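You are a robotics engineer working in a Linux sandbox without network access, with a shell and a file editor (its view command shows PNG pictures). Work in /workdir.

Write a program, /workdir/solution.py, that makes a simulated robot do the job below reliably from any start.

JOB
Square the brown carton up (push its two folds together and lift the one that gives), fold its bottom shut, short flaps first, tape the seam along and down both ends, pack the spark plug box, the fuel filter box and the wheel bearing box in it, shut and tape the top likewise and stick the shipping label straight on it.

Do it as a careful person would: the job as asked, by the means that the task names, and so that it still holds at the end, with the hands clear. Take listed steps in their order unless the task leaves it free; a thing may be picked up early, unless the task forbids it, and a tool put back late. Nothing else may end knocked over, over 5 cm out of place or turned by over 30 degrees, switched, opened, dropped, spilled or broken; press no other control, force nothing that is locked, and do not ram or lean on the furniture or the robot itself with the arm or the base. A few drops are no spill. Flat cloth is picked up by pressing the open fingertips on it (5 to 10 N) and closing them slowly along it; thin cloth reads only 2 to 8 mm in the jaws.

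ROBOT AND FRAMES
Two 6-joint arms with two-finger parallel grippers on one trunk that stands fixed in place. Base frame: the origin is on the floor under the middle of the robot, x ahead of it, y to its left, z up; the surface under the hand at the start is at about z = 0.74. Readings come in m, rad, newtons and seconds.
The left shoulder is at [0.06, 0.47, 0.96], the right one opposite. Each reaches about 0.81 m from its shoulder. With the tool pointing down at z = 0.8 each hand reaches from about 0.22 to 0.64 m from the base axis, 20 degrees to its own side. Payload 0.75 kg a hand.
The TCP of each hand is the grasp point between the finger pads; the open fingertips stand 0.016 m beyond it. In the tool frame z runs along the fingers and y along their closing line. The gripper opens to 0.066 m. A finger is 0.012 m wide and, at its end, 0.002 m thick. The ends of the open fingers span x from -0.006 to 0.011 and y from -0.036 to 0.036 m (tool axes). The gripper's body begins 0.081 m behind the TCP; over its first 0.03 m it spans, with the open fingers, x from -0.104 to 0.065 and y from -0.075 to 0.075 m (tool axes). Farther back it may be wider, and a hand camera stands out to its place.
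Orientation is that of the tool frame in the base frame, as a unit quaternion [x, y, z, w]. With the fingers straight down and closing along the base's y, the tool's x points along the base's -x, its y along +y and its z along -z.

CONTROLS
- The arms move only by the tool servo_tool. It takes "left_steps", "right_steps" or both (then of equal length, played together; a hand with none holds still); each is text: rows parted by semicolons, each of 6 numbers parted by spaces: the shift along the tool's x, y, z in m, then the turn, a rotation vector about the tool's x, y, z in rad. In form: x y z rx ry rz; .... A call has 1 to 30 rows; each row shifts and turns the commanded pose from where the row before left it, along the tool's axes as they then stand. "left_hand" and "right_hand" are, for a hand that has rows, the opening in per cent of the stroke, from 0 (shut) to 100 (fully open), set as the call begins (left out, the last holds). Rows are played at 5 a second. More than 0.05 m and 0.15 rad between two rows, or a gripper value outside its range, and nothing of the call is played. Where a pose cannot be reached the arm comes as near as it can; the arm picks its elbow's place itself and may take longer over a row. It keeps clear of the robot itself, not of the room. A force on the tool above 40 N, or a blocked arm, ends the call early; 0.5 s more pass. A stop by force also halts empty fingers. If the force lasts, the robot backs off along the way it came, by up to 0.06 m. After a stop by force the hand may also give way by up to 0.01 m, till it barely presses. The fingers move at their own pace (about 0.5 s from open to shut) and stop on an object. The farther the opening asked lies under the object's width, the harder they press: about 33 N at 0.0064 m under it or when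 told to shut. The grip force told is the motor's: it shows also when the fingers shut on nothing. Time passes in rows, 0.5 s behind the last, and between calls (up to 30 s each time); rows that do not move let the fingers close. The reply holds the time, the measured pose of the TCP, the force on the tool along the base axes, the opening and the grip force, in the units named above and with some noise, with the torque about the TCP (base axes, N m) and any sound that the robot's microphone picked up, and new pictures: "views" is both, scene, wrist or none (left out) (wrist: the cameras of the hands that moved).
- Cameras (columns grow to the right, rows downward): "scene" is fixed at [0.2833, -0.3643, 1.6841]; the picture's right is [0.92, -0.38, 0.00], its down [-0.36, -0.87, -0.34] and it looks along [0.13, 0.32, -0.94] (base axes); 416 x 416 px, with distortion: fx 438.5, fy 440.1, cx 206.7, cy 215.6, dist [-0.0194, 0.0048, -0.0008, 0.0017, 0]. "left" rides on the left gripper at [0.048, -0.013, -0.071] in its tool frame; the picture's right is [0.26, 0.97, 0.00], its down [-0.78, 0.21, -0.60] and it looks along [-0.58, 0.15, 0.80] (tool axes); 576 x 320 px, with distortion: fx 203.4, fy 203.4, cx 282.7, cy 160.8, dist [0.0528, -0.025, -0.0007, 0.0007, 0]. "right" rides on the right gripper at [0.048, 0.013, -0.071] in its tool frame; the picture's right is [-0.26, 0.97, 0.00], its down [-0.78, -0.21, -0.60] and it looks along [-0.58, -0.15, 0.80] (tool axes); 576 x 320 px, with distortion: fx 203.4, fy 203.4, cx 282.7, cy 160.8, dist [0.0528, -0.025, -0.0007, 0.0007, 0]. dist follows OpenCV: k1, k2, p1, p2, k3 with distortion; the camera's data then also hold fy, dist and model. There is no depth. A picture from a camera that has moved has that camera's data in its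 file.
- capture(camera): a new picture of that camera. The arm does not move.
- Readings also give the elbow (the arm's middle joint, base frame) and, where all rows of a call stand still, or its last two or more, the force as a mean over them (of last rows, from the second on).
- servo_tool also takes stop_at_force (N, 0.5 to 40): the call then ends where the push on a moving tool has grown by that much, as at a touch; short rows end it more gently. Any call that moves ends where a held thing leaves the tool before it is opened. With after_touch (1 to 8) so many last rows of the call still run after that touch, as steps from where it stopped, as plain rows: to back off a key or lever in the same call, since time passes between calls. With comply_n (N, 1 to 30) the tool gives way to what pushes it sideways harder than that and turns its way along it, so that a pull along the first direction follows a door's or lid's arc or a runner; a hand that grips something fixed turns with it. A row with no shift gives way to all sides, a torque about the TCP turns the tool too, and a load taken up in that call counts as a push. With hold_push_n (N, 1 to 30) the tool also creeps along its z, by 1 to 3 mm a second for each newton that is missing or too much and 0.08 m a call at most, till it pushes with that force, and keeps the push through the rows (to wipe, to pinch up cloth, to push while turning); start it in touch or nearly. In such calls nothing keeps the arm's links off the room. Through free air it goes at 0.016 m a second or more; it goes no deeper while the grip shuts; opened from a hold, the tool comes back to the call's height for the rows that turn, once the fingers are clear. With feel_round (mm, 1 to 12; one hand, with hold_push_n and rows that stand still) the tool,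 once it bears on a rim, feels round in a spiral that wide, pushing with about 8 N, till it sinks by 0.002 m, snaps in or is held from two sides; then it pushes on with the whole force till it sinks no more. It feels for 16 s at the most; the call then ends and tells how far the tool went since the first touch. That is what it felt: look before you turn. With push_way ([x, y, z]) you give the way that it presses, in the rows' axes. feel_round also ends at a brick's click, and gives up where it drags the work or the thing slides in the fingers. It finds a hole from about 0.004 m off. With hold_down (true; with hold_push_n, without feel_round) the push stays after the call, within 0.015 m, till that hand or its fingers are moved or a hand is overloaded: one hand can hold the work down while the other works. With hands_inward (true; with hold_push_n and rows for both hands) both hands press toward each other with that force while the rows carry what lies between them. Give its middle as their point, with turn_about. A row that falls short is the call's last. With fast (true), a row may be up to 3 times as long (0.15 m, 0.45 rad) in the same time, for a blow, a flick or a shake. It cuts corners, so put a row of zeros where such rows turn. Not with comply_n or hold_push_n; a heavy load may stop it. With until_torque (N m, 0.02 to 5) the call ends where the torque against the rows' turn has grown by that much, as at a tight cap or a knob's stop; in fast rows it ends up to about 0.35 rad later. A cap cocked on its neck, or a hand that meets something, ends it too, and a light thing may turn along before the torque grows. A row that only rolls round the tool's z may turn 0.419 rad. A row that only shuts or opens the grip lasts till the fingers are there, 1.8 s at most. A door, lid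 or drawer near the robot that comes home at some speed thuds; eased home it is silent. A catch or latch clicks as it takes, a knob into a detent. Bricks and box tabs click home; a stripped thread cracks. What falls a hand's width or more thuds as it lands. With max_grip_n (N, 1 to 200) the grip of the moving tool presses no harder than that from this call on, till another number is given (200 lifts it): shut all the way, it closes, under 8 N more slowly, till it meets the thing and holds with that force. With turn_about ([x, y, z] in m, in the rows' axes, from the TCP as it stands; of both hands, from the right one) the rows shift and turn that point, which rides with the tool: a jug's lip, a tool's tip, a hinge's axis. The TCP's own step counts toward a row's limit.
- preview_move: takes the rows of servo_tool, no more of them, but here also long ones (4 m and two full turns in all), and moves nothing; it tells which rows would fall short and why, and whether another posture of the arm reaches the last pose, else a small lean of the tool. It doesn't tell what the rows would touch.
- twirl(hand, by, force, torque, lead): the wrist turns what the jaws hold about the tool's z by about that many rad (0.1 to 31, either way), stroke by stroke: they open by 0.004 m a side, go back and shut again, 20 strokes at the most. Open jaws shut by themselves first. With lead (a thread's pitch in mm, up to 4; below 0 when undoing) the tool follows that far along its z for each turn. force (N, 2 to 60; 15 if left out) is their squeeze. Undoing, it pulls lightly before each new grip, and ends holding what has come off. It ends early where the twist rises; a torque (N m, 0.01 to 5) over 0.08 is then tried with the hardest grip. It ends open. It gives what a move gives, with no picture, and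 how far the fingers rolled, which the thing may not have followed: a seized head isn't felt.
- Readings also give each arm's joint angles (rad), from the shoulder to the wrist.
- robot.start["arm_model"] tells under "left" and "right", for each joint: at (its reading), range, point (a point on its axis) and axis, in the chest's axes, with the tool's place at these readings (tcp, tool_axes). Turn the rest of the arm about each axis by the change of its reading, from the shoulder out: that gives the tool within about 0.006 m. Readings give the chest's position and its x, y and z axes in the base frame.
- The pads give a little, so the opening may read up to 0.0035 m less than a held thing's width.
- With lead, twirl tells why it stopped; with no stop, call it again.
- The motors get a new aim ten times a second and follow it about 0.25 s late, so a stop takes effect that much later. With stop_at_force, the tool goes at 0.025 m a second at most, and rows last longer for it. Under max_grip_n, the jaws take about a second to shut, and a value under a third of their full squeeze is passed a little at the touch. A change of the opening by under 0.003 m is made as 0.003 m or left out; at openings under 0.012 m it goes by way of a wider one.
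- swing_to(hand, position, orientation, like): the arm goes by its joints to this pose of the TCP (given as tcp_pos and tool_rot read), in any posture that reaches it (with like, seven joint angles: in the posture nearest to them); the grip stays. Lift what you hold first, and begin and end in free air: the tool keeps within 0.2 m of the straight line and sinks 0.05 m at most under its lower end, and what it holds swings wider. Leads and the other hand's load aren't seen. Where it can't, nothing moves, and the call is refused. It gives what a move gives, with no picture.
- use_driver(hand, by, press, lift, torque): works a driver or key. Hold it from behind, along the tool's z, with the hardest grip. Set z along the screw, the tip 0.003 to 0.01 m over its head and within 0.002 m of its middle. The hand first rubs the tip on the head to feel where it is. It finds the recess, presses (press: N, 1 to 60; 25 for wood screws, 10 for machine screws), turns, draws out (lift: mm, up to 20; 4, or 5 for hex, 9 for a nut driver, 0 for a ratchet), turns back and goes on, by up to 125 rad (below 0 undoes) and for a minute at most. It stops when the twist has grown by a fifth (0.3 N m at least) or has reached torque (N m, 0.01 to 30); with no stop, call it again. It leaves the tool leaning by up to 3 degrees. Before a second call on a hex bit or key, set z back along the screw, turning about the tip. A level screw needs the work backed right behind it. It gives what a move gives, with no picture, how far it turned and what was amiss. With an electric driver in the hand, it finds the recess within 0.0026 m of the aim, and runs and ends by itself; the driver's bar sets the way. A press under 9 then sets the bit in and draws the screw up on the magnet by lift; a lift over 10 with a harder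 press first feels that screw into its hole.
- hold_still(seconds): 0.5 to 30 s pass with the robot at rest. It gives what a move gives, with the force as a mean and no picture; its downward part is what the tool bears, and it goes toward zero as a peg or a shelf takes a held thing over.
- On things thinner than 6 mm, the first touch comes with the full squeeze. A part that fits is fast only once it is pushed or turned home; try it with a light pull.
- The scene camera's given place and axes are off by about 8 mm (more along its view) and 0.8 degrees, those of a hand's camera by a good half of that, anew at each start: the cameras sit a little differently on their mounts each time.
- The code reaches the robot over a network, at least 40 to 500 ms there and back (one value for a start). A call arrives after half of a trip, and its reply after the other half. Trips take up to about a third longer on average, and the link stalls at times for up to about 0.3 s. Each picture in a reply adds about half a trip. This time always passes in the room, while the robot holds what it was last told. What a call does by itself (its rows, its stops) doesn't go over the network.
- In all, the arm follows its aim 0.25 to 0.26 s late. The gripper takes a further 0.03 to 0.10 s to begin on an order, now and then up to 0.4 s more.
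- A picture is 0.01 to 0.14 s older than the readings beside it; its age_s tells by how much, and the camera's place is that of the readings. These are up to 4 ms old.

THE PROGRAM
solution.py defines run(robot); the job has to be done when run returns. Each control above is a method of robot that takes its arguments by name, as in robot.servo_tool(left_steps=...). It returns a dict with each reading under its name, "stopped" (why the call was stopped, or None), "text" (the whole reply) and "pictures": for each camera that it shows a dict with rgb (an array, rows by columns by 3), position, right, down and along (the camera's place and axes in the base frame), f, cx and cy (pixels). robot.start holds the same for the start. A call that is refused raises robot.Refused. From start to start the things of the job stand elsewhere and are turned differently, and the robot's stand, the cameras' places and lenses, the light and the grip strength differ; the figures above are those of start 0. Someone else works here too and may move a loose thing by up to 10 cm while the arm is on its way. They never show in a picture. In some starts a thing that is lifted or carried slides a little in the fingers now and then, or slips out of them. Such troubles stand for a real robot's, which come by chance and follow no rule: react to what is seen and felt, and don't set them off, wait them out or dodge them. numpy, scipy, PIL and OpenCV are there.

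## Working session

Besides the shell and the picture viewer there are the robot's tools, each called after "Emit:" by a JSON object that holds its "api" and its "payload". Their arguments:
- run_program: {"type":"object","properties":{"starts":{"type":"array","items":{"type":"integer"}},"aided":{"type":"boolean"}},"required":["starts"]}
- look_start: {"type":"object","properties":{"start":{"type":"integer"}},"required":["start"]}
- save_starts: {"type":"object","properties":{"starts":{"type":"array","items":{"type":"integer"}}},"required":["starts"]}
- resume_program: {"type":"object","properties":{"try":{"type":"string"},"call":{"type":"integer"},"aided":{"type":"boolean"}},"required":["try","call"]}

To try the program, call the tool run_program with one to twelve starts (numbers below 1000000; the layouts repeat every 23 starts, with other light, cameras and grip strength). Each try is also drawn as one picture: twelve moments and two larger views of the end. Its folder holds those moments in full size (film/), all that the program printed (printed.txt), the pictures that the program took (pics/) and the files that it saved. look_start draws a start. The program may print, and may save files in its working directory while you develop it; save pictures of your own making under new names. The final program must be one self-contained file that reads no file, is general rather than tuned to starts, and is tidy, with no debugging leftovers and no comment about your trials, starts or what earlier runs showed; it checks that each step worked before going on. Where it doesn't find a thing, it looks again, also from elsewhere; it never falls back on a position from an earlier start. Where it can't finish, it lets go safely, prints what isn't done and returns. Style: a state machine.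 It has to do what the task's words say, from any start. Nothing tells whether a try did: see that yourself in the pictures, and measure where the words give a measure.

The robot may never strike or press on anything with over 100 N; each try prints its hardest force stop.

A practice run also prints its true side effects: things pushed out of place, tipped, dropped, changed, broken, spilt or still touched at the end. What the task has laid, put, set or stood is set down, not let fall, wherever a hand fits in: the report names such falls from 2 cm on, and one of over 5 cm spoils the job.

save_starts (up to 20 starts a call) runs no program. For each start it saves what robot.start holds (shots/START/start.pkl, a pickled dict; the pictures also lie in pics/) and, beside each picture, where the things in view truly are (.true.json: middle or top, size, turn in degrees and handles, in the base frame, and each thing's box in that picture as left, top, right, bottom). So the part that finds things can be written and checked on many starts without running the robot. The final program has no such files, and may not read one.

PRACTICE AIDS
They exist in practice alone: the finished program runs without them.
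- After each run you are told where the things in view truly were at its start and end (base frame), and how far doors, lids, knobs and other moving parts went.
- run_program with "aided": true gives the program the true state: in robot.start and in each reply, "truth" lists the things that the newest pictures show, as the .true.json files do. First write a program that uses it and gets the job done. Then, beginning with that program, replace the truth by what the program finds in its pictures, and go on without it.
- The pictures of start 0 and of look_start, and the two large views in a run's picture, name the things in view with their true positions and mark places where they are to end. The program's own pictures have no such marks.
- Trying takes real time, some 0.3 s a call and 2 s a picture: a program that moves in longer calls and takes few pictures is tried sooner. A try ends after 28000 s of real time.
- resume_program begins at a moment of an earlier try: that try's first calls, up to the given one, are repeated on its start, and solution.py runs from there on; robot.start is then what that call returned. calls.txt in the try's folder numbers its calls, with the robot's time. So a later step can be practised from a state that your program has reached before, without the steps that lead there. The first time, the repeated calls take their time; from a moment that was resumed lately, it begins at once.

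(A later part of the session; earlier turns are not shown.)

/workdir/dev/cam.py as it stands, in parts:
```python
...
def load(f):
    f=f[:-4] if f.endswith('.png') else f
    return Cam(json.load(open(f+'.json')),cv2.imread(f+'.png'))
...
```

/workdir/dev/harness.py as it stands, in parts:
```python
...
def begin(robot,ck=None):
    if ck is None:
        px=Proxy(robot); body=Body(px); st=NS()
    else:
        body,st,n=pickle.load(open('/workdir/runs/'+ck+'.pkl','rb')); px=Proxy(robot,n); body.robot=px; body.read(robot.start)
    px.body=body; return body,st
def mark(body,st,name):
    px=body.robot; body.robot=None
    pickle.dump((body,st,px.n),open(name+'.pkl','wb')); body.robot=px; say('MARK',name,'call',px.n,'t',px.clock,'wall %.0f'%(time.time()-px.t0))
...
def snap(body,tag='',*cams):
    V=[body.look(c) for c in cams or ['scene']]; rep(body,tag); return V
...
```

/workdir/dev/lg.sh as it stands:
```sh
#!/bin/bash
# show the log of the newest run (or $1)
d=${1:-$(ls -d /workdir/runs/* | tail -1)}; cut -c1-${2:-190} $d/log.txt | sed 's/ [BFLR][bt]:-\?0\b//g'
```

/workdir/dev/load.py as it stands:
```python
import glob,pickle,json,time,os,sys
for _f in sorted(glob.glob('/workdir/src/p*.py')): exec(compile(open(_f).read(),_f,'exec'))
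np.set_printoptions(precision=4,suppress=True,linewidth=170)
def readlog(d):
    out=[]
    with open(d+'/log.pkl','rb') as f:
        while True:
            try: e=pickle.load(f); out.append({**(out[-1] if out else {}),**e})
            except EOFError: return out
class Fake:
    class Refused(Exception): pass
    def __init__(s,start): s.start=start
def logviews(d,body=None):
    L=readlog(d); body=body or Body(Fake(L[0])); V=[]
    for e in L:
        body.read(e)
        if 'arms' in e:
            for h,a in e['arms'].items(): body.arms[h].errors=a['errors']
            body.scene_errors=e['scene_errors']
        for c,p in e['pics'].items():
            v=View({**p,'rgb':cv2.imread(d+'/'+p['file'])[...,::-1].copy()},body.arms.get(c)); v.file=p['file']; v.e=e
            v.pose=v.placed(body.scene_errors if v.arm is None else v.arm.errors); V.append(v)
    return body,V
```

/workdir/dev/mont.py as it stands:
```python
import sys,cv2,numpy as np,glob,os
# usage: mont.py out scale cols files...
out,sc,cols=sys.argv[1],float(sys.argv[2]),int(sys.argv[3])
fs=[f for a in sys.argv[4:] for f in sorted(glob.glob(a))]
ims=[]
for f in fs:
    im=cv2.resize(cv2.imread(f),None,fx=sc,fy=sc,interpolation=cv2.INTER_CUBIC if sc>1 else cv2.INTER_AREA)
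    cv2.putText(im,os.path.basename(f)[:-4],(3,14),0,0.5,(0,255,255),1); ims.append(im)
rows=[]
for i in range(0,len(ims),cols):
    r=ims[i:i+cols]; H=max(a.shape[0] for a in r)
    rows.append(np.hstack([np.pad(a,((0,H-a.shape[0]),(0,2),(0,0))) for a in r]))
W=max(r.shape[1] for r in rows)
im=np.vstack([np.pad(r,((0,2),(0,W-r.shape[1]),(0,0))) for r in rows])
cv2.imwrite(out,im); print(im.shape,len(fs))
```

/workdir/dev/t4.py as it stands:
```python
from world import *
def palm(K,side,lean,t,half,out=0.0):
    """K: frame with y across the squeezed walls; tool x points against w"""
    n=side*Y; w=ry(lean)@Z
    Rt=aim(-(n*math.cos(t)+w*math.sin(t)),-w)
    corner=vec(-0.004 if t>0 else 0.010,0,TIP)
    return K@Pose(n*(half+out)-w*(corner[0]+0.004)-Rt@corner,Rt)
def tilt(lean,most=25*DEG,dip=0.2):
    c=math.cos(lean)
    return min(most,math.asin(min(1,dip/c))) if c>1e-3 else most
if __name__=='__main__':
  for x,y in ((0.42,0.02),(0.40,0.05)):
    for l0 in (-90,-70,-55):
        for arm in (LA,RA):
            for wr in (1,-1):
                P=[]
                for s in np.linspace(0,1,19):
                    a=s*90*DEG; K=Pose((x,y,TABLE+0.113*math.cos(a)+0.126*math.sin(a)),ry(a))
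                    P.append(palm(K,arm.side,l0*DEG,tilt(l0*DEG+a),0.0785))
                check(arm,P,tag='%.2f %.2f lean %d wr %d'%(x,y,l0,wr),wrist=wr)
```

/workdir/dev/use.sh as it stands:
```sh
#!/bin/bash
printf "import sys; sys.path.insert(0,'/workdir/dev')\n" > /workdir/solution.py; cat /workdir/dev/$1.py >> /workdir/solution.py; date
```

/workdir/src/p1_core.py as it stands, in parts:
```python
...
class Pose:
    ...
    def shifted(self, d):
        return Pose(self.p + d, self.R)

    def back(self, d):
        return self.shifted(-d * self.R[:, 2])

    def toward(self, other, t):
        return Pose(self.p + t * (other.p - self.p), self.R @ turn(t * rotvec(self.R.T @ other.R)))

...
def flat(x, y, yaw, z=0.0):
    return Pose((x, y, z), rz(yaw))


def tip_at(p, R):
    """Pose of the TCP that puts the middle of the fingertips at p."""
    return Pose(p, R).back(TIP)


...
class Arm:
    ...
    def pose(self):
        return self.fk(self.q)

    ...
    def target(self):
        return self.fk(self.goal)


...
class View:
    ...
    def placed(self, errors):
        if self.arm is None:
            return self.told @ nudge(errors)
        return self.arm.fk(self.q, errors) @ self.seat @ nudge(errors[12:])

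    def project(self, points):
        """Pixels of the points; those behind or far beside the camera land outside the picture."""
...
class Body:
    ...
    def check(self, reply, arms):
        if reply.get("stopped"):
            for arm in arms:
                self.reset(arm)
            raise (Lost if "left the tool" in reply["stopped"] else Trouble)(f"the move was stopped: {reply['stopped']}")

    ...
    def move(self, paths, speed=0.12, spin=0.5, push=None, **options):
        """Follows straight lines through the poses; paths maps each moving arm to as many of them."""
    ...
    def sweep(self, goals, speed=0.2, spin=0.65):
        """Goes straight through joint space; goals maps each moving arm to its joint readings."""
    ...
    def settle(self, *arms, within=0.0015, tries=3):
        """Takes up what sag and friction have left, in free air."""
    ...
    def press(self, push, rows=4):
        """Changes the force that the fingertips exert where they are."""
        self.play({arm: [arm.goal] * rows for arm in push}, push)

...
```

```bash
cd /workdir; for f in e22 e26 e27 e29 e31; do echo "### $f"; cat dev/$f.py; done; ls runs | tail -30; cat shots/20/pics/000_scene.true.json | head -80
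```

```text
### e22
from harness import *
from steps import *
def gun(b,tag=''):
    t=b.robot.fresh.get('red tape gun'); say('     gun',t and (t['centre'],t['yaw'],t['tilt']),'pred',(b.left.pose@HG.inv()@vec(-0.141,0.05,0)).round(3),[ (n,t) for n,t in b.robot.fresh.items() if 'tape' in n and 'gun' not in n])
@guarded
def run(robot):
    b,st=begin(robot,'051_start20/held'); L,R=b.left,b.right; P=(L,R)
    K=flat(0.411,0.044,34*DEG,0.866); st.K=K
    g=(rolled(G0,7)@HG).shifted(-0.005*Z)
    b.sweep({L:REST}); b.sweep({L:L.ik(g.back(0.12),-1)}); b.move({L:g.back(0.06)},left_hand=70); b.settle(L)
    b.move({L:g},speed=0.05); b.settle(L); snap(b,'around','left','scene'); gun(b)
    b.grip(L,0.0); b.call('hold_still',seconds=0.5); snap(b,'gripped','left','scene'); gun(b); mark(b,st,'grip')
    b.move({L:[rolled(G0,a,0.001)@HG for a in range(15,86,10)]},speed=0.06,spin=0.4,push={L:1.5*Z}); snap(b,'rolled','left','scene'); gun(b)
    b.move({L:rolled(G0,85,0.1)@HG},speed=0.06,push={L:3.8*Z}); snap(b,'lifted','left'); 
    b.move({L:[gun_at(flat(0.5,0.36,0),0,0.92,-50)@HG,gun_at(flat(0.36,0.28,15*DEG),0,0.90,-25)@HG]}); snap(b,'hang','left','scene'); gun(b); mark(b,st,'hang')
### e26
from harness import *
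from steps import *
H=Pose((0,0,0.007))@HG
def gun(b,K):
    t=b.robot.fresh.get('red tape gun'); G=b.left.pose@H.inv()
    say('     roller',(K.inv()@G.p).round(4),'off',t and ((vec(*t['centre'])-G@vec(-0.141,0.05,0))*1000).round(),t and (t['yaw'],t['tilt']),'w',b.left.width)
@guarded
def run(robot):
    b,st=begin(robot,'057_start20/before'); L,R=b.left,b.right; P=(L,R); K=st.K
    L.load=(0.38,H.inv()@COM); L.probe=H.inv().p; L.push=0*Z
    def go(ks,speed=0.035,**kw):
        A=[lay(K,H,*k) for k in ks]; b.move({L:[a[0] for a in A]},speed=speed,spin=0.35,push={L:[a[1] for a in A]},**kw)
    def see(t): snap(b,t); gun(b,K)
    go([(-0.175,-50,0,0,0.012)]); b.settle(L); see('before')
    go([(-0.175,-50,0,0,0.0),(-0.175,-50,5,0,-0.002)],0.015); see('pressed')
    go([(-0.17,-50,4.5),(-0.1315,-50,4.5)]); see('up')
    go([(-0.127,-48,4.5),(-0.122,-44,5),(-0.117,-38,6),(-0.1125,-30,7),(-0.09,-15,11)],0.02); see('top'); mark(b,st,'top')
    b.move({R:[R.target.back(0.05).shifted(0.02*Z),side_hold(K,-0.02,-0.06).back(0.04)]},push={R:[0*Z,0*Z]}); see('free')
    b.move({R:side_hold(K,-0.02,-0.06)},speed=0.04); b.press({R:-14*Z}); see('side'); mark(b,st,'side')
    go([(-0.06,-8,10),(0.0,-8,10)]); see('mid')
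    go([(0.06,0,9),(0.1,20,6)]); see('end'); mark(b,st,'end')
    go([(0.1125,30,5),(0.117,36,5),(0.122,43,5),(0.127,50,5),(0.1315,54,5),(0.16,55,5),(0.2,55,5)],0.02); see('down'); mark(b,st,'down')
    for th in (48,42,36,30):
        go([(0.2,th,3,0.5)]); see('lean %d'%th)
### e27
from harness import *
from steps import *
H=Pose((0,0,0.007))@HG
def gun(b,K):
    t=b.robot.fresh.get('red tape gun'); G=b.left.pose@H.inv()
    say('     roller',(K.inv()@G.p).round(4),'off',t and ((vec(*t['centre'])-G@vec(-0.141,0.05,0))*1000).round(),t and (t['centre'],t['yaw'],t['tilt']),'w',b.left.width)
@guarded
def run(robot):
    b,st=begin(robot,'058_start20/down'); L,R=b.left,b.right; P=(L,R); K=st.K
    def go(ks,speed=0.035,**kw):
        A=[lay(K,H,*k) for k in ks]; b.move({L:[a[0] for a in A]},speed=speed,spin=0.35,push={L:[a[1] for a in A]},**kw)
    def see(t): snap(b,t); gun(b,K)
    go([(0.2,40,3,0.3)]); go([(0.2,42,0,0,0.025)]); see('off')
    b.move({L:[gun_at(K,0.15,0.09,35)@H,gun_at(flat(0.5,0.36,10*DEG),0,0.92,-30)@H,rolled(G0,85,0.1)@H]}); see('over')
    b.move({R:R.target.back(0.06)},push={R:0*Z})
    b.move({L:rolled(G0,85,0.015)@H}); b.settle(L); 
    b.move({L:rolled(G0,85,0.0)@H},speed=0.03); see('rim'); L.load=(0.15,L.load[1])
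    b.move({L:[rolled(G0,a,0.0)@H for a in range(75,4,-10)]},speed=0.06,spin=0.4); see('flat'); L.load=(0,L.load[1]); L.probe=TIP*Z
    b.grip(L,0.046); see('open'); b.move({L:L.target.back(0.12)},speed=0.08); b.grip(L,STROKE); see('clear'); mark(b,st,'back')
    b.sweep({L:REST})
    peek(b,L,K@vec(0.23,0.1,0.1),K@vec(0.11,0,0.02),low=0.80); rep(b)
    b.sweep({L:REST}); b.sweep({R:REST})
    peek(b,R,K@vec(-0.22,-0.08,0.12),K@vec(-0.11,0,0.03),low=0.86); rep(b); b.sweep({R:REST}); snap(b,'rest'); mark(b,st,'rest')
### e29
from harness import *
from steps import *
H=Pose((0,0,0.007))@HG
def gun(b,K):
    t=b.robot.fresh.get('red tape gun'); G=b.left.pose@H.inv(); k=K.inv()@G
    say('     roller',k.p.round(4),'lean %.1f'%(math.atan2(-k.R[0,0],-k.R[2,0])/DEG),'axis',k.R[:,2].round(3),'off',t and ((vec(*t['centre'])-G@vec(-0.141,0.05,0))*1000).round(),t and (t['yaw'],t['tilt']),'w',b.left.width)
@guarded
def run(robot):
    b,st=begin(robot,'058_start20/end'); L,R=b.left,b.right; P=(L,R); K=st.K
    def go(ks,speed=0.035,yaw=0,**kw):
        F=K@Pose((0.1135,0,0),rz(yaw*DEG))@Pose((-0.1135,0,0))
        A=[lay(F,H,*k) for k in ks]; b.move({L:[a[0] for a in A]},speed=speed,spin=0.35,push={L:[a[1] for a in A]},**kw)
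    def see(t): snap(b,t); gun(b,K)
    go([(0.122,25,1,1,0.004),(0.1315,35,0,1,0.008),(0.14,55,0,1,0.008),(0.146,62,0,1,0.006)],0.02); see('corner'); mark(b,st,'corner')
    go([(0.146,62,4,0.5),(0.165,62,4,0.5)],0.02); see('62,4')
    go([(0.165,62,7,0.5),(0.175,62,7,0.5)],0.02); rep(b,'62,7'); gun(b,K)
    go([(0.175,62,7,0.5),(0.185,62,7,0.5)],0.02,yaw=-3.5); see('yaw')
    go([(0.185,72,7,0.5),(0.21,72,7,0.5)],0.02,yaw=-3.5); see('72'); mark(b,st,'down')
    for th in (55,48,42,36,30):
        go([(0.21,th,4,0.3)],yaw=-3.5); rep(b,'lean %d'%th); gun(b,K)
    go([(0.21,42,0,0,0.025)]); b.move({L:[gun_at(K,0.15,0.09,35)@H,gun_at(flat(0.5,0.36,10*DEG),0,0.92,-30)@H]}); see('off')
### e31
from harness import *
from steps import *
H=Pose((0,0,0.007))@HG
def gun(b,K):
    t=b.robot.fresh.get('red tape gun'); G=b.left.pose@H.inv(); k=K.inv()@G
    say('     roller',k.p.round(4),'lean %.1f'%(math.atan2(-k.R[0,0],-k.R[2,0])/DEG),'off',t and ((vec(*t['centre'])-G@vec(-0.141,0.05,0))*1000).round(),t and (t['yaw'],t['tilt']),'w',b.left.width)
@guarded
def run(robot):
    b,st=begin(robot,'061_start20/corner'); L,R=b.left,b.right; P=(L,R); K=st.K
    def go(ks,speed=0.035,yaw=-1.5,**kw):
        F=K@Pose((0.1135,0,0),rz(yaw*DEG))@Pose((-0.1135,0,0))
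        A=[lay(F,H,*k) for k in ks]; b.move({L:[a[0] for a in A]},speed=speed,spin=0.35,push={L:[a[1] for a in A]},**kw)
    def see(t): snap(b,t); gun(b,K)
    go([(0.15,72,0,0.5,0.004),(0.15,72,7.5,0.3)],0.02); rep(b,'pressed'); gun(b,K)
    go([(0.178,72,7.5,0.3)],0.02); see('laid'); mark(b,st,'laid')
    for th in (50,44,38,32,26,20,14):
        go([(0.178,th,3,0.3)]); rep(b,'lean %d'%th); gun(b,K)
        if 'snap' in b.heard: break
    see('cut'); go([(0.178,th+5,0,0,0.025)]); see('away'); b.move({L:gun_at(K,0.17,0.09,35)@H}); b.move({L:gun_at(flat(0.5,0.38,10*DEG),0,0.92,-30)@H}); see('off')
034_start20
035_start20
036_start20
037_start20
038_start20
039_start20
040_start20
041_start20
042_start20
043_start20
044_start20
045_start20
046_start20
047_start20
048_start20
049_start20
050_start20
051_start20
052_start20
053_start20
054_start21
055_start20
056_start20
057_start20
058_start20
059_start20
060_start20
061_start20
062_start20
063_start20
{"time_s": 0.0, "things": [{"name": "brown carton", "centre": [0.465, 0.105, 0.742], "size": [0.22, 0.101, 0.004], "yaw": -90.0, "tilt": 0, "foot_top_z": [0.74, 0.743], "box": [136, 316, 193, 327]}, {"name": "spark plug box", "centre": [0.355, -0.325, 0.759], "size": [0.088, 0.026, 0.026], "yaw": -90.0, "tilt": 0, "foot_top_z": [0.746, 0.772], "box": [249, 154, 258, 176]}, {"name": "brown carton inside", "top": [0.42, 0.105, 0.818], "size": [0.208, 0.138], "yaw": -90.0}, {"name": "fuel filter box", "centre": [0.43, -0.35, 0.763], "size": [0.07, 0.036, 0.034], "yaw": -90.0, "tilt": 0, "foot_top_z": [0.746, 0.78], "box": [218, 144, 232, 167]}, {"name": "wheel bearing box", "centre": [0.435, -0.24, 0.758], "size": [0.048, 0.048, 0.024], "yaw": -90.0, "tilt": 0, "foot_top_z": [0.746, 0.77], "box": [208, 169, 228, 187]}, {"name":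 "shipping label", "centre": [0.56, -0.315, 0.821], "size": [0.076, 0.114, 0.0], "yaw": -90.0, "tilt": 0, "foot_top_z": [0.82, 0.822], "box": [154, 130, 201, 148]}, {"name": "spares board", "centre": [0.48, -0.295, 0.743], "size": [0.22, 0.35, 0.006], "yaw": -90.0, "tilt": 0, "foot_top_z": [0.74, 0.746], "box": [133, 148, 270, 200]}, {"name": "label feeder", "centre": [0.586, -0.315, 0.783], "size": [0.12, 0.118, 0.075], "yaw": -90.0, "tilt": 0, "foot_top_z": [0.746, 0.821], "box": [142, 127, 193, 175]}, {"name": "brown carton left bottom flap", "centre": [0.38, 0.14, 0.748], "handles": [[0.35, 0.116, 0.749]], "moves": "turns", "axis": [0.0, -1.0, 0.03], "pivot": [0.418, 0.14, 0.748], "now": 0.0, "shut_open": [90.0, 0.0], "box": [190, 263, 241, 330]}, {"name": "brown carton front bottom flap", "centre": [0.376, 0.105, 0.742], "handles": [[0.346, 0.141, 0.742]], "moves": "turns", "axis": [0.0, 1.0, 0.0], "pivot": [0.414, 0.105, 0.742], "now": 0.0, "shut_open": [90.0, 0.0], "box": [193, 251, 246, 332]}, {"name": "brown carton left wall", "centre": [0.465, 0.14, 0.748], "moves": "turns", "axis": [-1.0, 0.0, 0.0], "pivot": [0.465, 0.065, 0.749], "now": 2.0, "shut_open": [90.0, 0.0], "box": [138, 257, 204, 326]}, {"name": "brown carton back bottom flap", "centre": [0.376, -0.045, 0.751], "handles": [[0.346, -0.081, 0.751]], "moves": "turns", "axis": [0.0, -1.0, 0.0], "pivot": [0.414, -0.045, 0.751], "now": 0.0, "shut_open": [90.0, 0.0], "box": [207, 201, 252, 267]}, {"name": "brown carton back wall", "centre": [0.465, -0.045, 0.751], "moves": "turns", "axis": [-1.0, 0.0, 0.0], "pivot": [0.465, -0.155, 0.749], "now": 178.0, "shut_open": [90.0, 0.0], "box": [158, 195, 222, 263]}, {"name": "brown carton right bottom flap", "centre": [0.38, -0.08, 0.744], "handles": [[0.35, -0.056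, 0.744]], "moves": "turns", "axis": [0.0, 1.0, -0.03], "pivot": [0.418, -0.08, 0.744], "now": -0.0, "shut_open": [90.0, 0.0]}, {"name": "brown carton left top flap", "centre": [0.55, 0.14, 0.748], "handles": [[0.58, 0.14, 0.748]], "moves": "turns", "axis": [0.0, 1.0, -0.03], "pivot": [0.512, 0.14, 0.748], "now": 0.0, "shut_open": [90.0, 0.0], "box": [99, 253, 160, 316]}, {"name": "brown carton front top flap", "centre": [0.554, 0.105, 0.742], "handles": [[0.584, 0.105, 0.742]], "moves": "turns", "axis": [0.0, -1.0, 0.0], "pivot": [0.516, 0.105, 0.742], "now": 0.0, "shut_open": [90.0, 0.0], "box": [98, 252, 158, 317]}]}
```

View /workdir/start0/pics/000_scene.png

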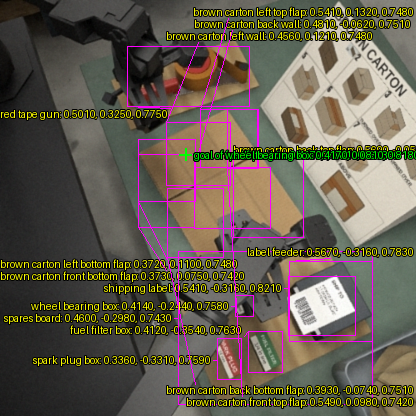

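```bash
cd /workdir; cat > dev/t24.py <<'E'
from load import *
import sys
out=[]
for d in ('007_start20','007_start21'):
    body,st,n=pickle.load(open('runs/%s/cal.pkl'%d,'rb'))
    b,V=logviews('runs/'+d)
    for v in V:
        v.pose=v.placed(body.scene_errors if v.arm is None else body.arms[v.arm.name].errors)
        uv=v.project([(0.15,y,0.83) for y in (-0.2,0,0.2)])
        h,w=v.rgb.shape[:2]
        ins=((uv>0)&(uv<(w,h))).all(1)
        if ins.any():
            im=cv2.resize(np.clip(255*(v.rgb/255.)**0.55,0,255).astype(np.uint8)[...,::-1],None,fx=1.5,fy=1.5)
            for x,c in ((0.10,(255,0,0)),(0.15,(0,255,0)),(0.2,(0,0,255))):
                p=v.project([(x,y,0.83) for y in np.arange(-0.5,0.5,0.02)])*1.5
                for q in p:
                    if abs(q).max()<2000: cv2.circle(im,tuple(int(a) for a in q),1,c,-1)
            fn='v/st_%s_%s'%(d[-2:],v.file); cv2.imwrite(fn,im); print(fn,v.pose.p.round(3),ins)
E
rm -f v/st_*; python3 dev/t24.py
```

```text
v/st_20_p0000_scene.png [0.316 0.624 1.333] [ True  True  True]
v/st_20_p0003_scene.png [0.316 0.624 1.333] [ True  True  True]
v/st_20_p0006_left.png [0.276 0.474 0.981] [ True  True  True]
v/st_20_p0007_right.png [ 0.274 -0.483  0.98 ] [ True  True  True]
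v/st_20_p0010_left.png [0.56  0.296 0.989] [False False  True]
v/st_20_p0011_right.png [ 0.562 -0.299  0.988] [ True False False]
v/st_20_p0014_left.png [0.385 0.217 1.002] [ True  True  True]
v/st_20_p0015_right.png [ 0.383 -0.222  1.002] [ True  True  True]
v/st_20_p0030_left.png [0.321 0.251 1.057] [ True  True  True]
v/st_20_p0031_right.png [ 0.316 -0.248  1.059] [False  True  True]
v/st_20_p0038_left.png [0.469 0.271 1.059] [ True  True  True]
v/st_20_p0039_right.png [ 0.478 -0.279  1.068] [ True  True  True]
v/st_21_p0000_scene.png [ 0.299 -0.208  1.724] [ True  True  True]
v/st_21_p0003_scene.png [ 0.299 -0.208  1.724] [ True  True  True]
v/st_21_p0006_left.png [0.278 0.481 0.984] [ True  True  True]
v/st_21_p0007_right.png [ 0.267 -0.477  0.974] [ True  True  True]
v/st_21_p0010_left.png [0.562 0.29  0.988] [False False  True]
v/st_21_p0011_right.png [ 0.557 -0.307  0.993] [ True False False]
v/st_21_p0014_left.png [0.386 0.212 1.007] [ True  True  True]
v/st_21_p0015_right.png [ 0.378 -0.228  0.999] [ True  True  True]
v/st_21_p0030_left.png [0.316 0.251 1.053] [ True  True False]
v/st_21_p0031_right.png [ 0.316 -0.239  1.062] [ True  True  True]
v/st_21_p0038_left.png [0.469 0.269 1.06 ] [ True  True  True]
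v/st_21_p0039_right.png [ 0.481 -0.281  1.057] [ True  True  True]
v/st_21_p0043_right.png [ 0.502 -0.157  1.009] [ True False False]
v/st_21_p0051_scene.png [ 0.299 -0.208  1.724] [ True  True  True]
v/st_21_p0054_scene.png [ 0.299 -0.208  1.724] [ True  True  True]
v/st_21_p0057_scene.png [ 0.299 -0.208  1.724] [ True  True  True]
```

```bash
cd /workdir; python3 - <<'E'
import cv2,numpy as np
fs=['v/st_20_p0006_left.png','v/st_20_p0014_left.png','v/st_20_p0038_left.png','v/st_21_p0015_right.png']
im=[cv2.imread(f) for f in fs]
cv2.imwrite('v/a.png',np.vstack([np.hstack(im[:2]),np.hstack(im[2:])]))
cv2.imwrite('v/b.png',np.hstack([cv2.imread('v/st_20_p0003_scene.png'),cv2.imread('v/st_21_p0003_scene.png')]))
E
```

```text
(no output)
```

View /workdir/v/a.png

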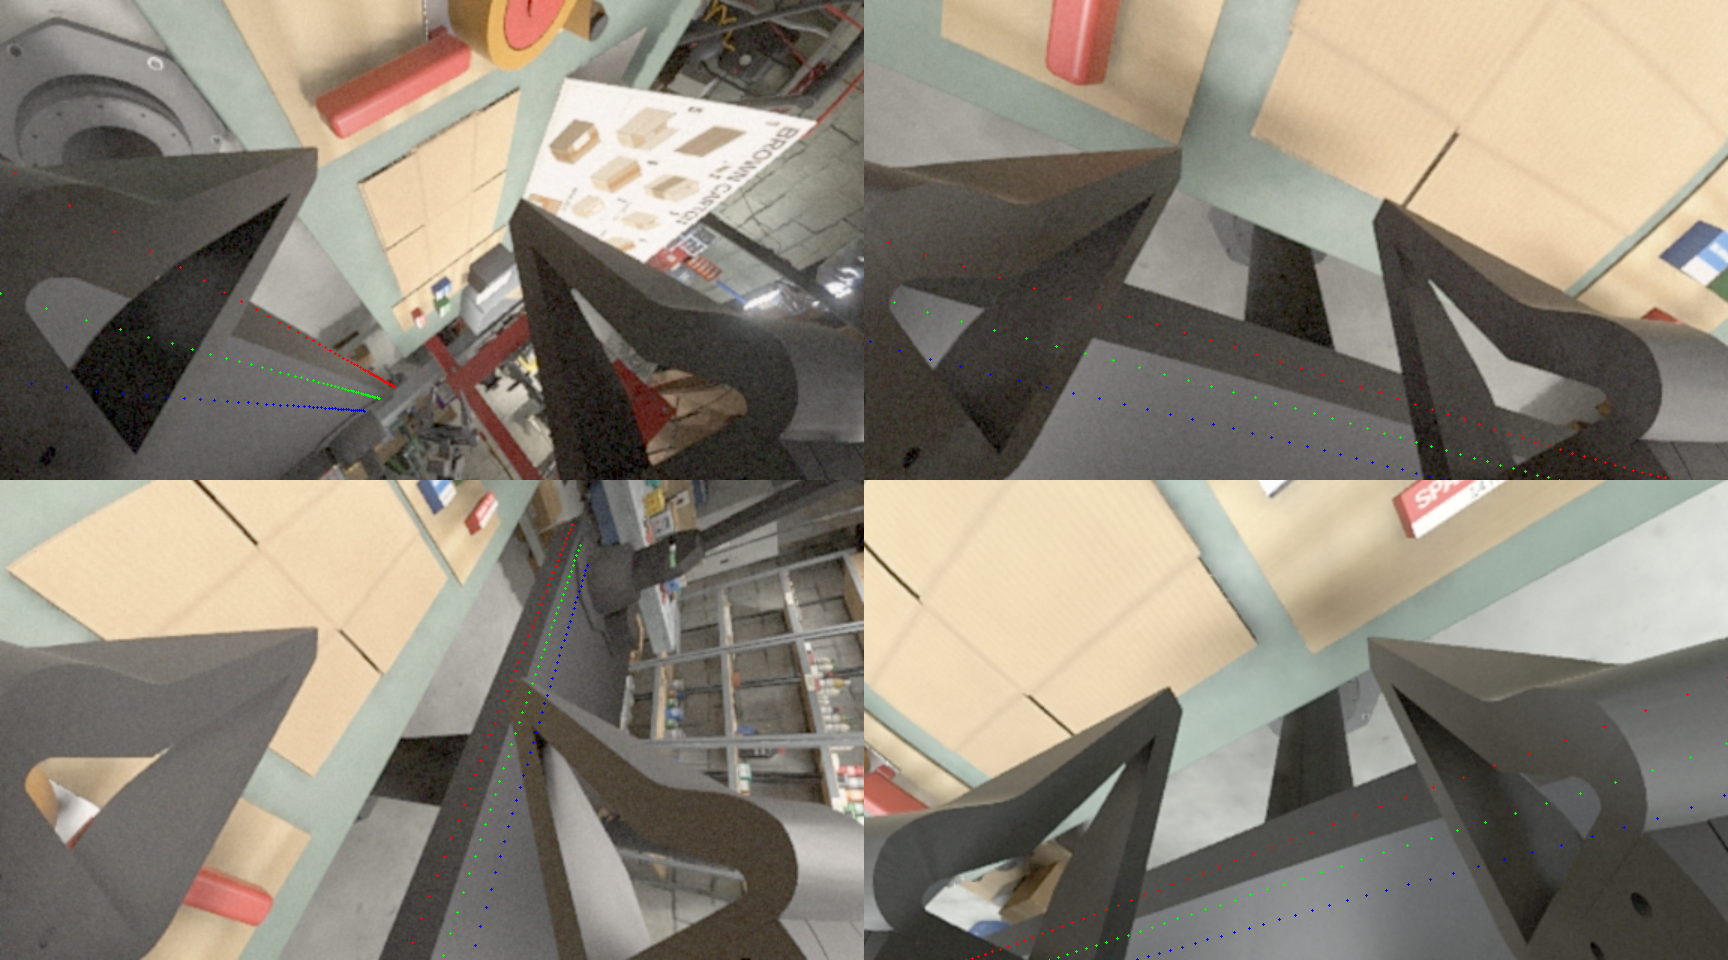

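View /workdir/v/b.png

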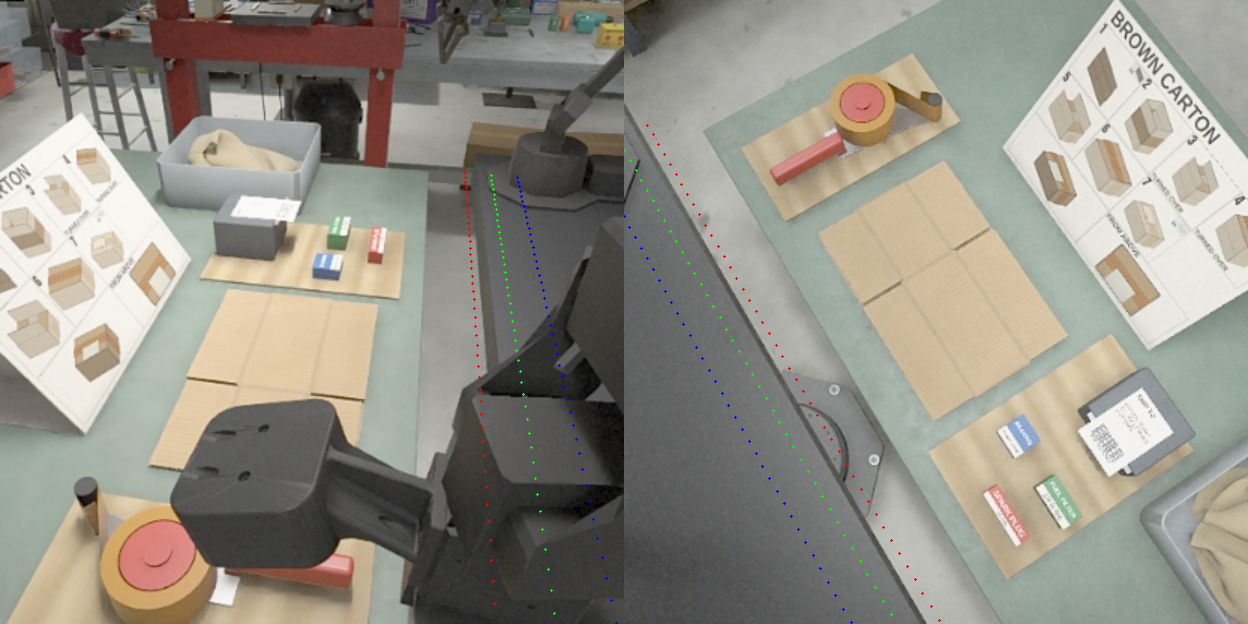

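```bash
cd /workdir; cat > dev/t25.py <<'E'
from steps import *
def low(a):
    c=np.array([(x,0,z) for x in (-0.1135,0.1135) for z in (-0.126,0.0545)])@ry(a).T; return -c[:,2].min()
for h0,x0,y0 in ((35,0.409,0.044),(30,0.42,0.03)):
 for hd1,cx,cy in ((10,0.42,0.02),(18,0.42,0.02)):
  for d in (1,-1):
   for l0 in (-165,-150):
    l0*=d
    for arm in (LA,RA):
      for wr in (-1,):
        P=[]
        for s in np.linspace(0,1,25):
            a=d*s*math.pi; k=flat(x0,y0,h0*DEG).toward(flat(cx,cy,hd1*DEG),min(1,2*s)); k.p[2]=TABLE+low(a)+0.015*(0<s<1)
            P.append(palm(k@Pose(R=ry(a))@Pose((0,0,-0.012)),arm.side,l0*DEG,math.asin(0.2)*np.clip(3*math.cos(l0*DEG+a),-1,1),0.0785))
        P=[P[0].back(0.03)]+P+[P[-1].back(0.02)]
        check(arm,P,tag='%d %d dir %d l0 %d'%(h0,hd1,d,l0),wrist=wr)
E
python3 dev/t25.py
```

```text
35 10 dir 1 l0 -165 left room 13 jump 12 [  24.   22.  114.  -63.  -76. -162.] [ 43.  46. 144. -16. -62.  33.] {'handle': (0.004, 10), 'table': (0.011, 20), 'roll': (-0.002, 4)}
35 10 dir 1 l0 -165 right room -12 jump 11 [  24.   40.   16. -103. -101.  -90.] [ 28.  82. 104. -68. -68.  55.] {'feeder': (-0.02, 11), 'table': (0.011, 20), 'blue': (-0.001, 16)}
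35 10 dir 1 l0 -150 left room 23 jump 12 [  23.   24.  112.  -67.  -74. -146.] [ 41.  47. 144. -21. -62.  49.] {'handle': (-0.003, 10), 'table': (0.01, 20), 'roll': (-0.01, 4)}
35 10 dir 1 l0 -150 right UNREACHABLE [0, 1]
35 10 dir -1 l0 165 left room 10 jump 12 [ 24.  20. 110. -72. -77.  -3.] [ 49.  45. 145.  -4. -60. 165.] {'handle': (0.003, 4), 'table': (0.011, 20), 'roll': (0.012, 4)}
35 10 dir -1 l0 165 right room -4 jump 350 [  24.   44.   46. -103.  -92. -179.] [ 28.  67.  94. -80. -70. 171.] {'feeder': (-0.015, 11), 'blue': (-0.002, 16), 'table': (0.011, 20)}
35 10 dir -1 l0 150 left room 25 jump 12 [ 24.  22. 110. -72. -74. -20.] [ 51.  45. 145.   2. -63. 149.] {'handle': (0.001, 10), 'table': (0.01, 20), 'roll': (0.019, 4)}
35 10 dir -1 l0 150 right room -2 jump 350 [  25.   46.   53. -101.  -89. -177.] [ 28.  64.  96. -76. -69. 174.] {'feeder': (-0.015, 11), 'blue': (-0.005, 11), 'table': (0.01, 20), 'green': (0.019, 6)}
35 18 dir 1 l0 -165 left room 13 jump 11 [  29.   21.  121.  -49.  -76. -162.] [ 43.  44. 144. -16. -61.  26.] {'handle': (0.005, 10), 'table': (0.011, 20)}
35 18 dir 1 l0 -165 right room -12 jump 11 [  23.   45.   16. -103. -101.  -90.] [ 28.  82.  94. -78. -73.  62.] {'feeder': (-0.02, 11), 'table': (0.011, 20), 'blue': (0.003, 6)}
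35 18 dir 1 l0 -150 left room 25 jump 11 [  27.   23.  120.  -53.  -74. -146.] [ 41.  45. 144. -20. -60.  43.] {'handle': (-0.003, 10), 'table': (0.01, 20), 'roll': (0.019, 4)}
35 18 dir 1 l0 -150 right UNREACHABLE [0, 1, 2]
35 18 dir -1 l0 165 left room 10 jump 11 [ 27.  20. 118. -60. -76.  -9.] [ 49.  43. 145.  -4. -60. 165.] {'table': (0.011, 20), 'handle': (0.003, 4)}
35 18 dir -1 l0 165 right room -1 jump 350 [  23.   48.   46. -103.  -92. -176.] [ 28.  67.  81. -85. -75. 174.] {'feeder': (-0.02, 11), 'blue': (0.006, 16), 'table': (0.011, 20)}
35 18 dir -1 l0 150 left room 26 jump 11 [ 27.  22. 119. -60. -74. -26.] [ 51.  44. 145.   2. -61. 149.] {'table': (0.01, 20), 'handle': (0.006, 20)}
35 18 dir -1 l0 150 right room -1 jump 351 [  23.   50.   53. -101.  -93. -175.] [ 28.  64.  84. -86. -74. 176.] {'feeder': (-0.028, 11), 'blue': (-0.005, 16), 'table': (0.01, 20)}
30 10 dir 1 l0 -165 left room 17 jump 12 [  24.   24.  114.  -63.  -76. -158.] [ 39.  46. 139. -27. -61.  33.] {'handle': (0.004, 10), 'table': (0.011, 20), 'roll': (-0.002, 4)}
30 10 dir 1 l0 -165 right room 2 jump 9 [  23.   40.   43. -104.  -95.  -99.] [ 28.  68. 104. -68. -68.  55.] {'feeder': (-0.02, 11), 'table': (0.011, 20), 'blue': (-0.001, 16)}
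30 10 dir 1 l0 -150 left room 23 jump 12 [  23.   26.  112.  -67.  -74. -142.] [ 37.  47. 137. -32. -62.  49.] {'handle': (-0.003, 10), 'table': (0.01, 20), 'roll': (-0.01, 4)}
30 10 dir 1 l0 -150 right room -4 jump 10 [  23.   40.   33. -103.  -99.  -80.] [ 28.  74. 103. -69. -68.  71.] {'feeder': (-0.028, 11), 'table': (0.01, 20), 'blue': (-0.002, 16)}
30 10 dir -1 l0 165 left room 6 jump 12 [ 24.  21. 110. -72. -77.  -3.] [ 44.  45. 141. -15. -59. 169.] {'handle': (0.003, 20), 'table': (0.011, 20), 'roll': (0.012, 4)}
30 10 dir -1 l0 165 right room -4 jump 350 [  23.   43.   59. -102.  -88. -171.] [ 27.  61.  94. -79. -70. 179.] {'feeder': (-0.015, 11), 'blue': (-0.002, 16), 'table': (0.011, 20)}
30 10 dir -1 l0 150 left room 23 jump 12 [ 24.  23. 110. -72. -74. -20.] [ 46.  45. 141.  -9. -62. 152.] {'handle': (0.001, 10), 'table': (0.01, 20), 'roll': (0.019, 4)}
30 10 dir -1 l0 150 right room -5 jump 350 [  23.   45.   64.  -99.  -86. -180.] [ 27.  60.  96. -76. -69. 171.] {'feeder': (-0.015, 11), 'blue': (-0.005, 11), 'table': (0.01, 20), 'green': (0.019, 6)}
30 18 dir 1 l0 -165 left room 17 jump 12 [  29.   23.  121.  -52.  -76. -158.] [ 40.  44. 139. -23. -60.  26.] {'handle': (0.005, 10), 'table': (0.011, 20)}
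30 18 dir 1 l0 -165 right room 2 jump 9 [  23.   45.   43. -104.  -96.  -99.] [ 26.  68.  94. -78. -73.  62.] {'feeder': (-0.02, 11), 'table': (0.011, 20), 'blue': (0.003, 6)}
30 18 dir 1 l0 -150 left room 25 jump 12 [  27.   25.  120.  -53.  -73. -142.] [ 41.  45. 137. -21. -60.  43.] {'handle': (-0.003, 10), 'table': (0.01, 20), 'roll': (0.019, 4)}
30 18 dir 1 l0 -150 right room -4 jump 10 [  23.   45.   33. -103.  -99.  -80.] [ 26.  74.  93. -79. -73.  79.] {'feeder': (-0.026, 11), 'table': (0.01, 20), 'blue': (0.005, 6)}
30 18 dir -1 l0 165 left room 6 jump 11 [ 27.  21. 118. -60. -75.  -9.] [ 44.  43. 141. -15. -58. 169.] {'table': (0.011, 20), 'handle': (0.003, 20)}
30 18 dir -1 l0 165 right room -3 jump 351 [  23.   47.   59. -102.  -91. -178.] [ 26.  62.  83. -84. -75. 172.] {'feeder': (-0.02, 11), 'blue': (0.006, 16), 'table': (0.011, 20)}
30 18 dir -1 l0 150 left room 23 jump 11 [ 27.  23. 119. -60. -73. -26.] [ 46.  44. 141.  -9. -61. 152.] {'table': (0.01, 20), 'handle': (0.006, 20)}
30 18 dir -1 l0 150 right room -3 jump 351 [  23.   48.   59.  -99.  -92. -178.] [ 26.  62.  84. -86. -74. 173.] {'feeder': (-0.028, 11), 'blue': (-0.005, 16), 'table': (0.01, 20)}
```

```bash
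cd /workdir; cat >> dev/steps.py <<'E'
def palm2(K,side,lean,t,out=0.0):
    n,w=side*Y,ry(lean)@Z
    R=aim(-(n*math.cos(t)+w*math.sin(t)),-w)
    return K@tip_at(n*(0.0785+out+0.002*math.sin(t)),R)
def gentle(lean): return min(25*DEG,math.asin(min(1,0.2/math.cos(lean))))
def tumble_path(A,B,before,after,lean,grasp=(0,0,0)):
    out=[]
    for s in np.linspace(0,1,11):
        a=s*90*DEG; k=A.toward(B,s); k.p[2]=TABLE+before*math.cos(a)+after*math.sin(a)+0.015
        out.append((k@Pose(R=ry(a))@Pose(grasp),lean,gentle(lean+a)))
    return out
def slide_path(A,B,lean,t0,t1): return [(A.toward(B,s),lean,t0+s*(t1-t0)) for s in np.linspace(0,1,6)]
E
cat > dev/t26.py <<'E'
from steps import *
def chk(tag,S,o0=0,o1=0):
    for arm in (LA,RA):
        P=[palm2(k,arm.side,l,t) for k,l,t in S]
        check(arm,[palm2(S[0][0],arm.side,*S[0][1:],o0)]+P+[palm2(S[-1][0],arm.side,*S[-1][1:],o1)],tag=tag,wrist=-1)
M=flat(0.42,0.02,0,0.866)
for h in (35,42): chk('steer %d'%h,slide_path(flat(0.409,0.044,h*DEG,0.866),M,-20*DEG,42*DEG,gentle(-20*DEG)),0.025)
chk('one',tumble_path(M,M,0.126,0.1135,-20*DEG))
N=flat(0.42,0.02,0,TABLE+0.1135)
chk('roll',[(N,l*DEG,gentle(l*DEG)) for l in range(70,-71,-10)],0.02,0.02)
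chk('two',tumble_path(flat(0.42,0.02,0),flat(0.42,0.02,0),0.1135,0.055,-70*DEG,(-0.03,0,0)))
chk('steer2',slide_path(flat(0.42,0.02,0,0.825),flat(0.41,0,27*DEG,0.825),20*DEG,gentle(20*DEG),42*DEG),0,0.025)
E
python3 dev/t26.py
```

```text
steer 35 left room 12 jump 48 [ 25.  10. 113. -70. -65. -64.] [ 57.  36. 135.  51. -18.   9.] {}
steer 35 right room 23 jump 12 [  30.   38.   67. -124.  -66.   11.] [ 33.  47. 108. -67. -57.  53.] {}
steer 42 left room 17 jump 47 [ 25.  11. 113. -70. -65. -76.] [ 63.  36. 133.  72. -24.   9.] {}
steer 42 right room 16 jump 14 [  29.   38.   52. -127.  -76.   11.] [ 33.  54. 108. -67. -59.  55.] {}
one left room 19 jump 13 [ 21.  30.  86. -98. -86.  11.] [ 25.  49. 113. -71. -65. 117.] {}
one right room 19 jump 13 [ 26.  32.  80. -96. -83.  13.] [ 30.  51. 109. -67. -61. 120.] {}
roll left room 18 jump 16 [ 19.  34.  85. -99. -87. -60.] [ 33.  51. 127. -37. -61. 116.] {}
roll right room 16 jump 16 [ 24.  36.  80. -96. -84. -60.] [ 38.  54. 122. -32. -57. 119.] {'feeder': (0.012, 11), 'blue': (0.02, 16)}
two left room 27 jump 16 [ 23.  27. 105. -80. -70. -62.] [ 36.  43. 130. -33. -60.  53.] {}
two right room 25 jump 16 [ 28.  29. 100. -77. -67. -62.] [ 41.  45. 125. -28. -56.  55.] {'feeder': (0.013, 11)}
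steer2 left room 24 jump 10 [ 23.  24. 104. -80. -71.  51.] [ 39.  46. 122. -74. -31.  75.] {'roll': (0.016, 1)}
steer2 right room 10 jump 14 [  26.   47.   48. -132.  -91.   53.] [ 29.  60.  99. -76. -67.  92.] {'feeder': (-0.002, 11), 'blue': (0.019, 16)}
```

```bash
cd /workdir; cat > dev/e32.py <<'E'
from harness import *
from steps import *
from e18 import where
@guarded
def run(robot):
    b,st=begin(robot,'059_start20/rest'); L,R=b.left,b.right; P=(L,R)
    K=flat(0.409,0.044,35*DEG,0.866); M=flat(0.42,0.02,0,0.866)
    def follow(S,F,speed=0.08,out=0):
        b.move({a:[palm2(k,a.side,l,t,out) for k,l,t in S] for a in P},speed=speed,spin=0.45,push={a:[-a.side*F*k.R[:,1] for k,l,t in S] for a in P})
    T=35*DEG
    b.sweep({a:a.ik(palm2(K,a.side,0,T,0.05).shifted(0.1*Z),-1) for a in P})
    follow([(K,0,T)],0,out=0.025); b.settle(*P); follow([(K,0,T)],0,0.03); b.press({a:-a.side*7*K.R[:,1] for a in P}); snap(b,'squeezed')
    follow(slide_path(K,M,0,T,T)[1:],7,0.05); snap(b,'steered')
    follow([(M,0,T)],0); follow([(M,0,T)],0,out=0.012); 
    S=tumble_path(M,M,0.126,0.1135,-20*DEG)
    follow([(M,*S[0][1:])],0,out=0.012); b.settle(*P); follow([(M,*S[0][1:])],0,0.03); b.press({a:-a.side*14*Y for a in P}); snap(b,'held')
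    follow(S[:6],14); snap(b,'45'); follow(S[6:],14); k,l,t=S[-1]; k=k.shifted(-0.015*Z); follow([(k,l,t)],14,0.02); snap(b,'down')
    b.press({a:0*Z for a in P}); follow([(k,l,t)],0,0.04,out=0.02); snap(b,'off'); mark(b,st,'lying')
    N=flat(0.42,0.02,0,TABLE+0.1135)
    follow([(N@Pose((-0.03*(70-l)/140,0,0)),l*DEG,gentle(l*DEG)) for l in range(60,-71,-10)],0,0.15,out=0.02)
    S=tumble_path(M,M,0.1135,0.055,-70*DEG,(-0.03,0,0)); k,l,t=S[0]; k=k.shifted(-0.015*Z)
    b.settle(*P); follow([(k,l,t)],0,0.03); b.press({a:-a.side*14*Y for a in P}); snap(b,'held')
    follow(S[:6],14); snap(b,'45'); follow(S[6:],14); k,l,t=S[-1]; k=k.shifted(-0.015*Z); follow([(k,l,t)],14,0.02); snap(b,'down')
    b.press({a:0*Z for a in P}); follow([(k,l,t)],0,0.04,out=0.012); snap(b,'off'); mark(b,st,'upright')
    A=flat(0.42,0.02,0,0.815); B=flat(0.41,0,27*DEG,0.815); T=38*DEG
    follow([(A,0,T)],0,out=0.012); b.settle(*P); follow([(A,0,T)],0,0.03); b.press({a:-a.side*7*Y for a in P})
    follow(slide_path(A,B,0,T,T)[1:],7,0.05); snap(b,'steered'); follow([(B,0,T)],0); follow([(B,0,T)],0,out=0.03)
    b.move({a:a.target.shifted(0.15*Z) for a in P}); b.sweep({a:REST for a in P}); snap(b,'rest'); mark(b,st,'rest')
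E
dev/use.sh e32
```

```text
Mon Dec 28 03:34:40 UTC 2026
```

Emit:
{"api": "resume_program", "payload": {"try": "059_start20", "call": 252, "aided": true}}

```text
start 20: the program ran to its end; ended at 504 s after 53 calls; force stops 0; side effects: none; picture: runs/064_start20/film.png
truly, at the start (base frame, m): brown carton middle [0.465, 0.105, 0.742], turned -90.0 degrees; spark plug box middle [0.355, -0.325, 0.759], turned -90.0 degrees; brown carton inside top [0.42, 0.105, 0.818], turned -90.0 degrees; fuel filter box middle [0.43, -0.35, 0.763], turned -90.0 degrees; wheel bearing box middle [0.435, -0.24, 0.758], turned -90.0 degrees; shipping label middle [0.56, -0.315, 0.821], turned -90.0 degrees; spares board middle [0.48, -0.295, 0.743], turned -90.0 degrees; label feeder middle [0.586, -0.315, 0.783], turned -90.0 degrees; brown carton left bottom flap middle [0.38, 0.14, 0.748], turned to 0.0 degrees (shut 90.0, open 0.0); brown carton front bottom flap middle [0.376, 0.105, 0.742], turned to 0.0 degrees (shut 90.0, open 0.0); brown carton left wall middle [0.465, 0.14, 0.748], turned to 2.0 degrees (shut 90.0, open 0.0); brown carton back bottom flap middle [0.376, -0.045, 0.751], turned to 0.0 degrees (shut 90.0, open 0.0); brown carton back wall middle [0.465, -0.045, 0.751], turned to 178.0 degrees (shut 90.0, open 0.0); brown carton right bottom flap middle [0.38, -0.08, 0.744], turned to -0.0 degrees (shut 90.0, open 0.0); brown carton left top flap middle [0.55, 0.14, 0.748], turned to 0.0 degrees (shut 90.0, open 0.0); brown carton front top flap middle [0.554, 0.105, 0.742], turned to 0.0 degrees (shut 90.0, open 0.0)
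truly, at the end (base frame, m): brown carton middle [0.379, 0.069, 0.792], turned 27.0 degrees; spark plug box middle [0.355, -0.325, 0.759], turned -90.0 degrees; fuel filter box middle [0.43, -0.35, 0.763], turned -90.0 degrees; wheel bearing box middle [0.435, -0.24, 0.758], turned -90.0 degrees; shipping label middle [0.56, -0.315, 0.821], turned -90.0 degrees; red tape gun middle [0.482, 0.338, 0.775], turned 0.0 degrees; tape gun board middle [0.48, 0.34, 0.743], turned -90.0 degrees; spares board middle [0.48, -0.295, 0.743], turned -90.0 degrees
truly, parts that move: brown carton left bottom flap turns from 90 (shut) to 0 (open) degrees: 0 at the start, 0 to 100.6 on the way, 100.4 at the end; brown carton front bottom flap turns from 90 (shut) to 0 (open) degrees: 0 at the start, 0 to 90.5 on the way, 90.4 at the end; brown carton left wall turns from 90 (shut) to 0 (open) degrees: 2 at the start, 2 to 87.5 on the way, 87.4 at the end; brown carton back bottom flap turns from 90 (shut) to 0 (open) degrees: 0 at the start, 0 to 90.5 on the way, 90.4 at the end; brown carton back wall turns from 90 (shut) to 0 (open) degrees: 178 at the start, 92.5 to 178 on the way, 92.5 at the end; brown carton right bottom flap turns from 90 (shut) to 0 (open) degrees: -0 at the start, -0 to 96.6 on the way, 93.2 at the end; brown carton left top flap turns from 90 (shut) to 0 (open) degrees: 0 at the start, 0 to 1.3 on the way, 1.3 at the end; brown carton front top flap turns from 90 (shut) to 0 (open) degrees: 0 at the start, 0 to 2.1 on the way, 1.2 at the end
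```

```bash
cd /workdir; dev/lg.sh "" 200; d=$(ls -d runs/* | tail -1); python3 dev/mont.py v/a.png 0.9 4 "$d/p0*_scene.png"
```

```text
261 squeezed l e[-1, -2, 0] F[-8, 10, 4] w66 r e[-1, 2, 1] F[17, 2, -4] w66 |  Bb:90 Bt:1 Bw:93 Fb:90 Ft:1 Lb:101 Lw:88 C[0.366, 0.106, 0.866] y-145 t90
263 steered l e[-3, -2, 1] F[-10, 11, 2] w66 r e[0, 0, 0] F[11, -1, -4] w66 |  Bb:90 Bt:1 Bw:93 Fb:90 Ft:1 Lb:100 Lw:88 Rb:96 Rw:88 C[0.445, 0.094, 0.866] y180 t90
272 held l e[0, -2, 0] F[-2, 16, 2] w66 r e[0, 2, 0] F[-4, -16, 5] w66 |  Bb:90 Bw:93 Fb:90 Ft:1 Lb:100 Lw:88 Rb:96 Rw:88 C[0.446, 0.094, 0.866] y180 t90
274 45 l e[-2, -2, -1] F[-9, 15, 3] w66 r e[-2, 2, 1] F[-9, -16, 2] w66 |  Bb:90 Bw:93 Fb:90 Ft:1 Rb:96 Rw:87 C[0.434, 0.095, 0.906] y179 t89
277 down l e[2, 0, 10] F[-8, 16, 11] w65 r e[2, 1, 15] F[-11, -22, 13] w66 |  Bb:90 Bw:92 Fb:90 Ft:1 Rw:88 C[0.419, 0.094, 0.854] y-89 t92
280 off l e[0, 1, 0] F[10, -5, -7] w66 r e[0, -1, 2] F[9, 5, -8] w66 |  Bb:90 Bw:92 Fb:90 Ft:1 Rw:88 C[0.42, 0.095, 0.854] y-90 t93
MARK lying call 280 t 458.6 wall 47
285 held l e[1, -2, -1] F[-3, 17, 5] w65 r e[4, 0, 2] F[-2, -16, 7] w66 |  Bb:90 Bw:92 Fb:90 Ft:1 Rw:88 C[0.419, 0.094, 0.854] y-101 t92
287 45 l e[-4, -3, -1] F[-10, 16, 4] w66 r e[0, 2, 1] F[-7, -17, 4] w66 |  Bb:90 Bw:92 Fb:90 Ft:1 Lt:1 Rw:88 C[0.414, 0.095, 0.876] y-2 t92
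290 down l e[-3, -2, -1] F[-9, 16, 5] w66 r e[1, 1, 1] F[-8, -17, 5] w66 |  Bb:90 Bw:92 Fb:90 Ft:1 Lt:1 Rw:88 C[0.415, 0.094, 0.798] y-1 t89
293 off l e[-2, 1, -3] F[8, -4, -9] w66 r e[-1, 0, 1] F[8, 5, -8] w66 |  Bb:90 Bw:92 Fb:90 Ft:1 Lt:1 Rw:88 C[0.417, 0.095, 0.792] y-1 t90
MARK upright call 293 t 481.1 wall 76
299 steered l e[0, -1, -1] F[5, -1, -8] w66 r e[-2, 2, 0] F[-11, -10, 3] w66 |  Bb:90 Bw:92 Fb:90 Ft:1 Lt:1 Rb:93 Rw:88 C[0.379, 0.069, 0.792] y27 t90
305 rest l e[1, -1, 1] F[2, -1, -4] w66 r e[0, -2, 1] F[7, -1, 2] w66 |  C[0.379, 0.069, 0.792] y27 t90
MARK rest call 305 t 503.1 wall 98
(1504, 1504, 3) 13
```

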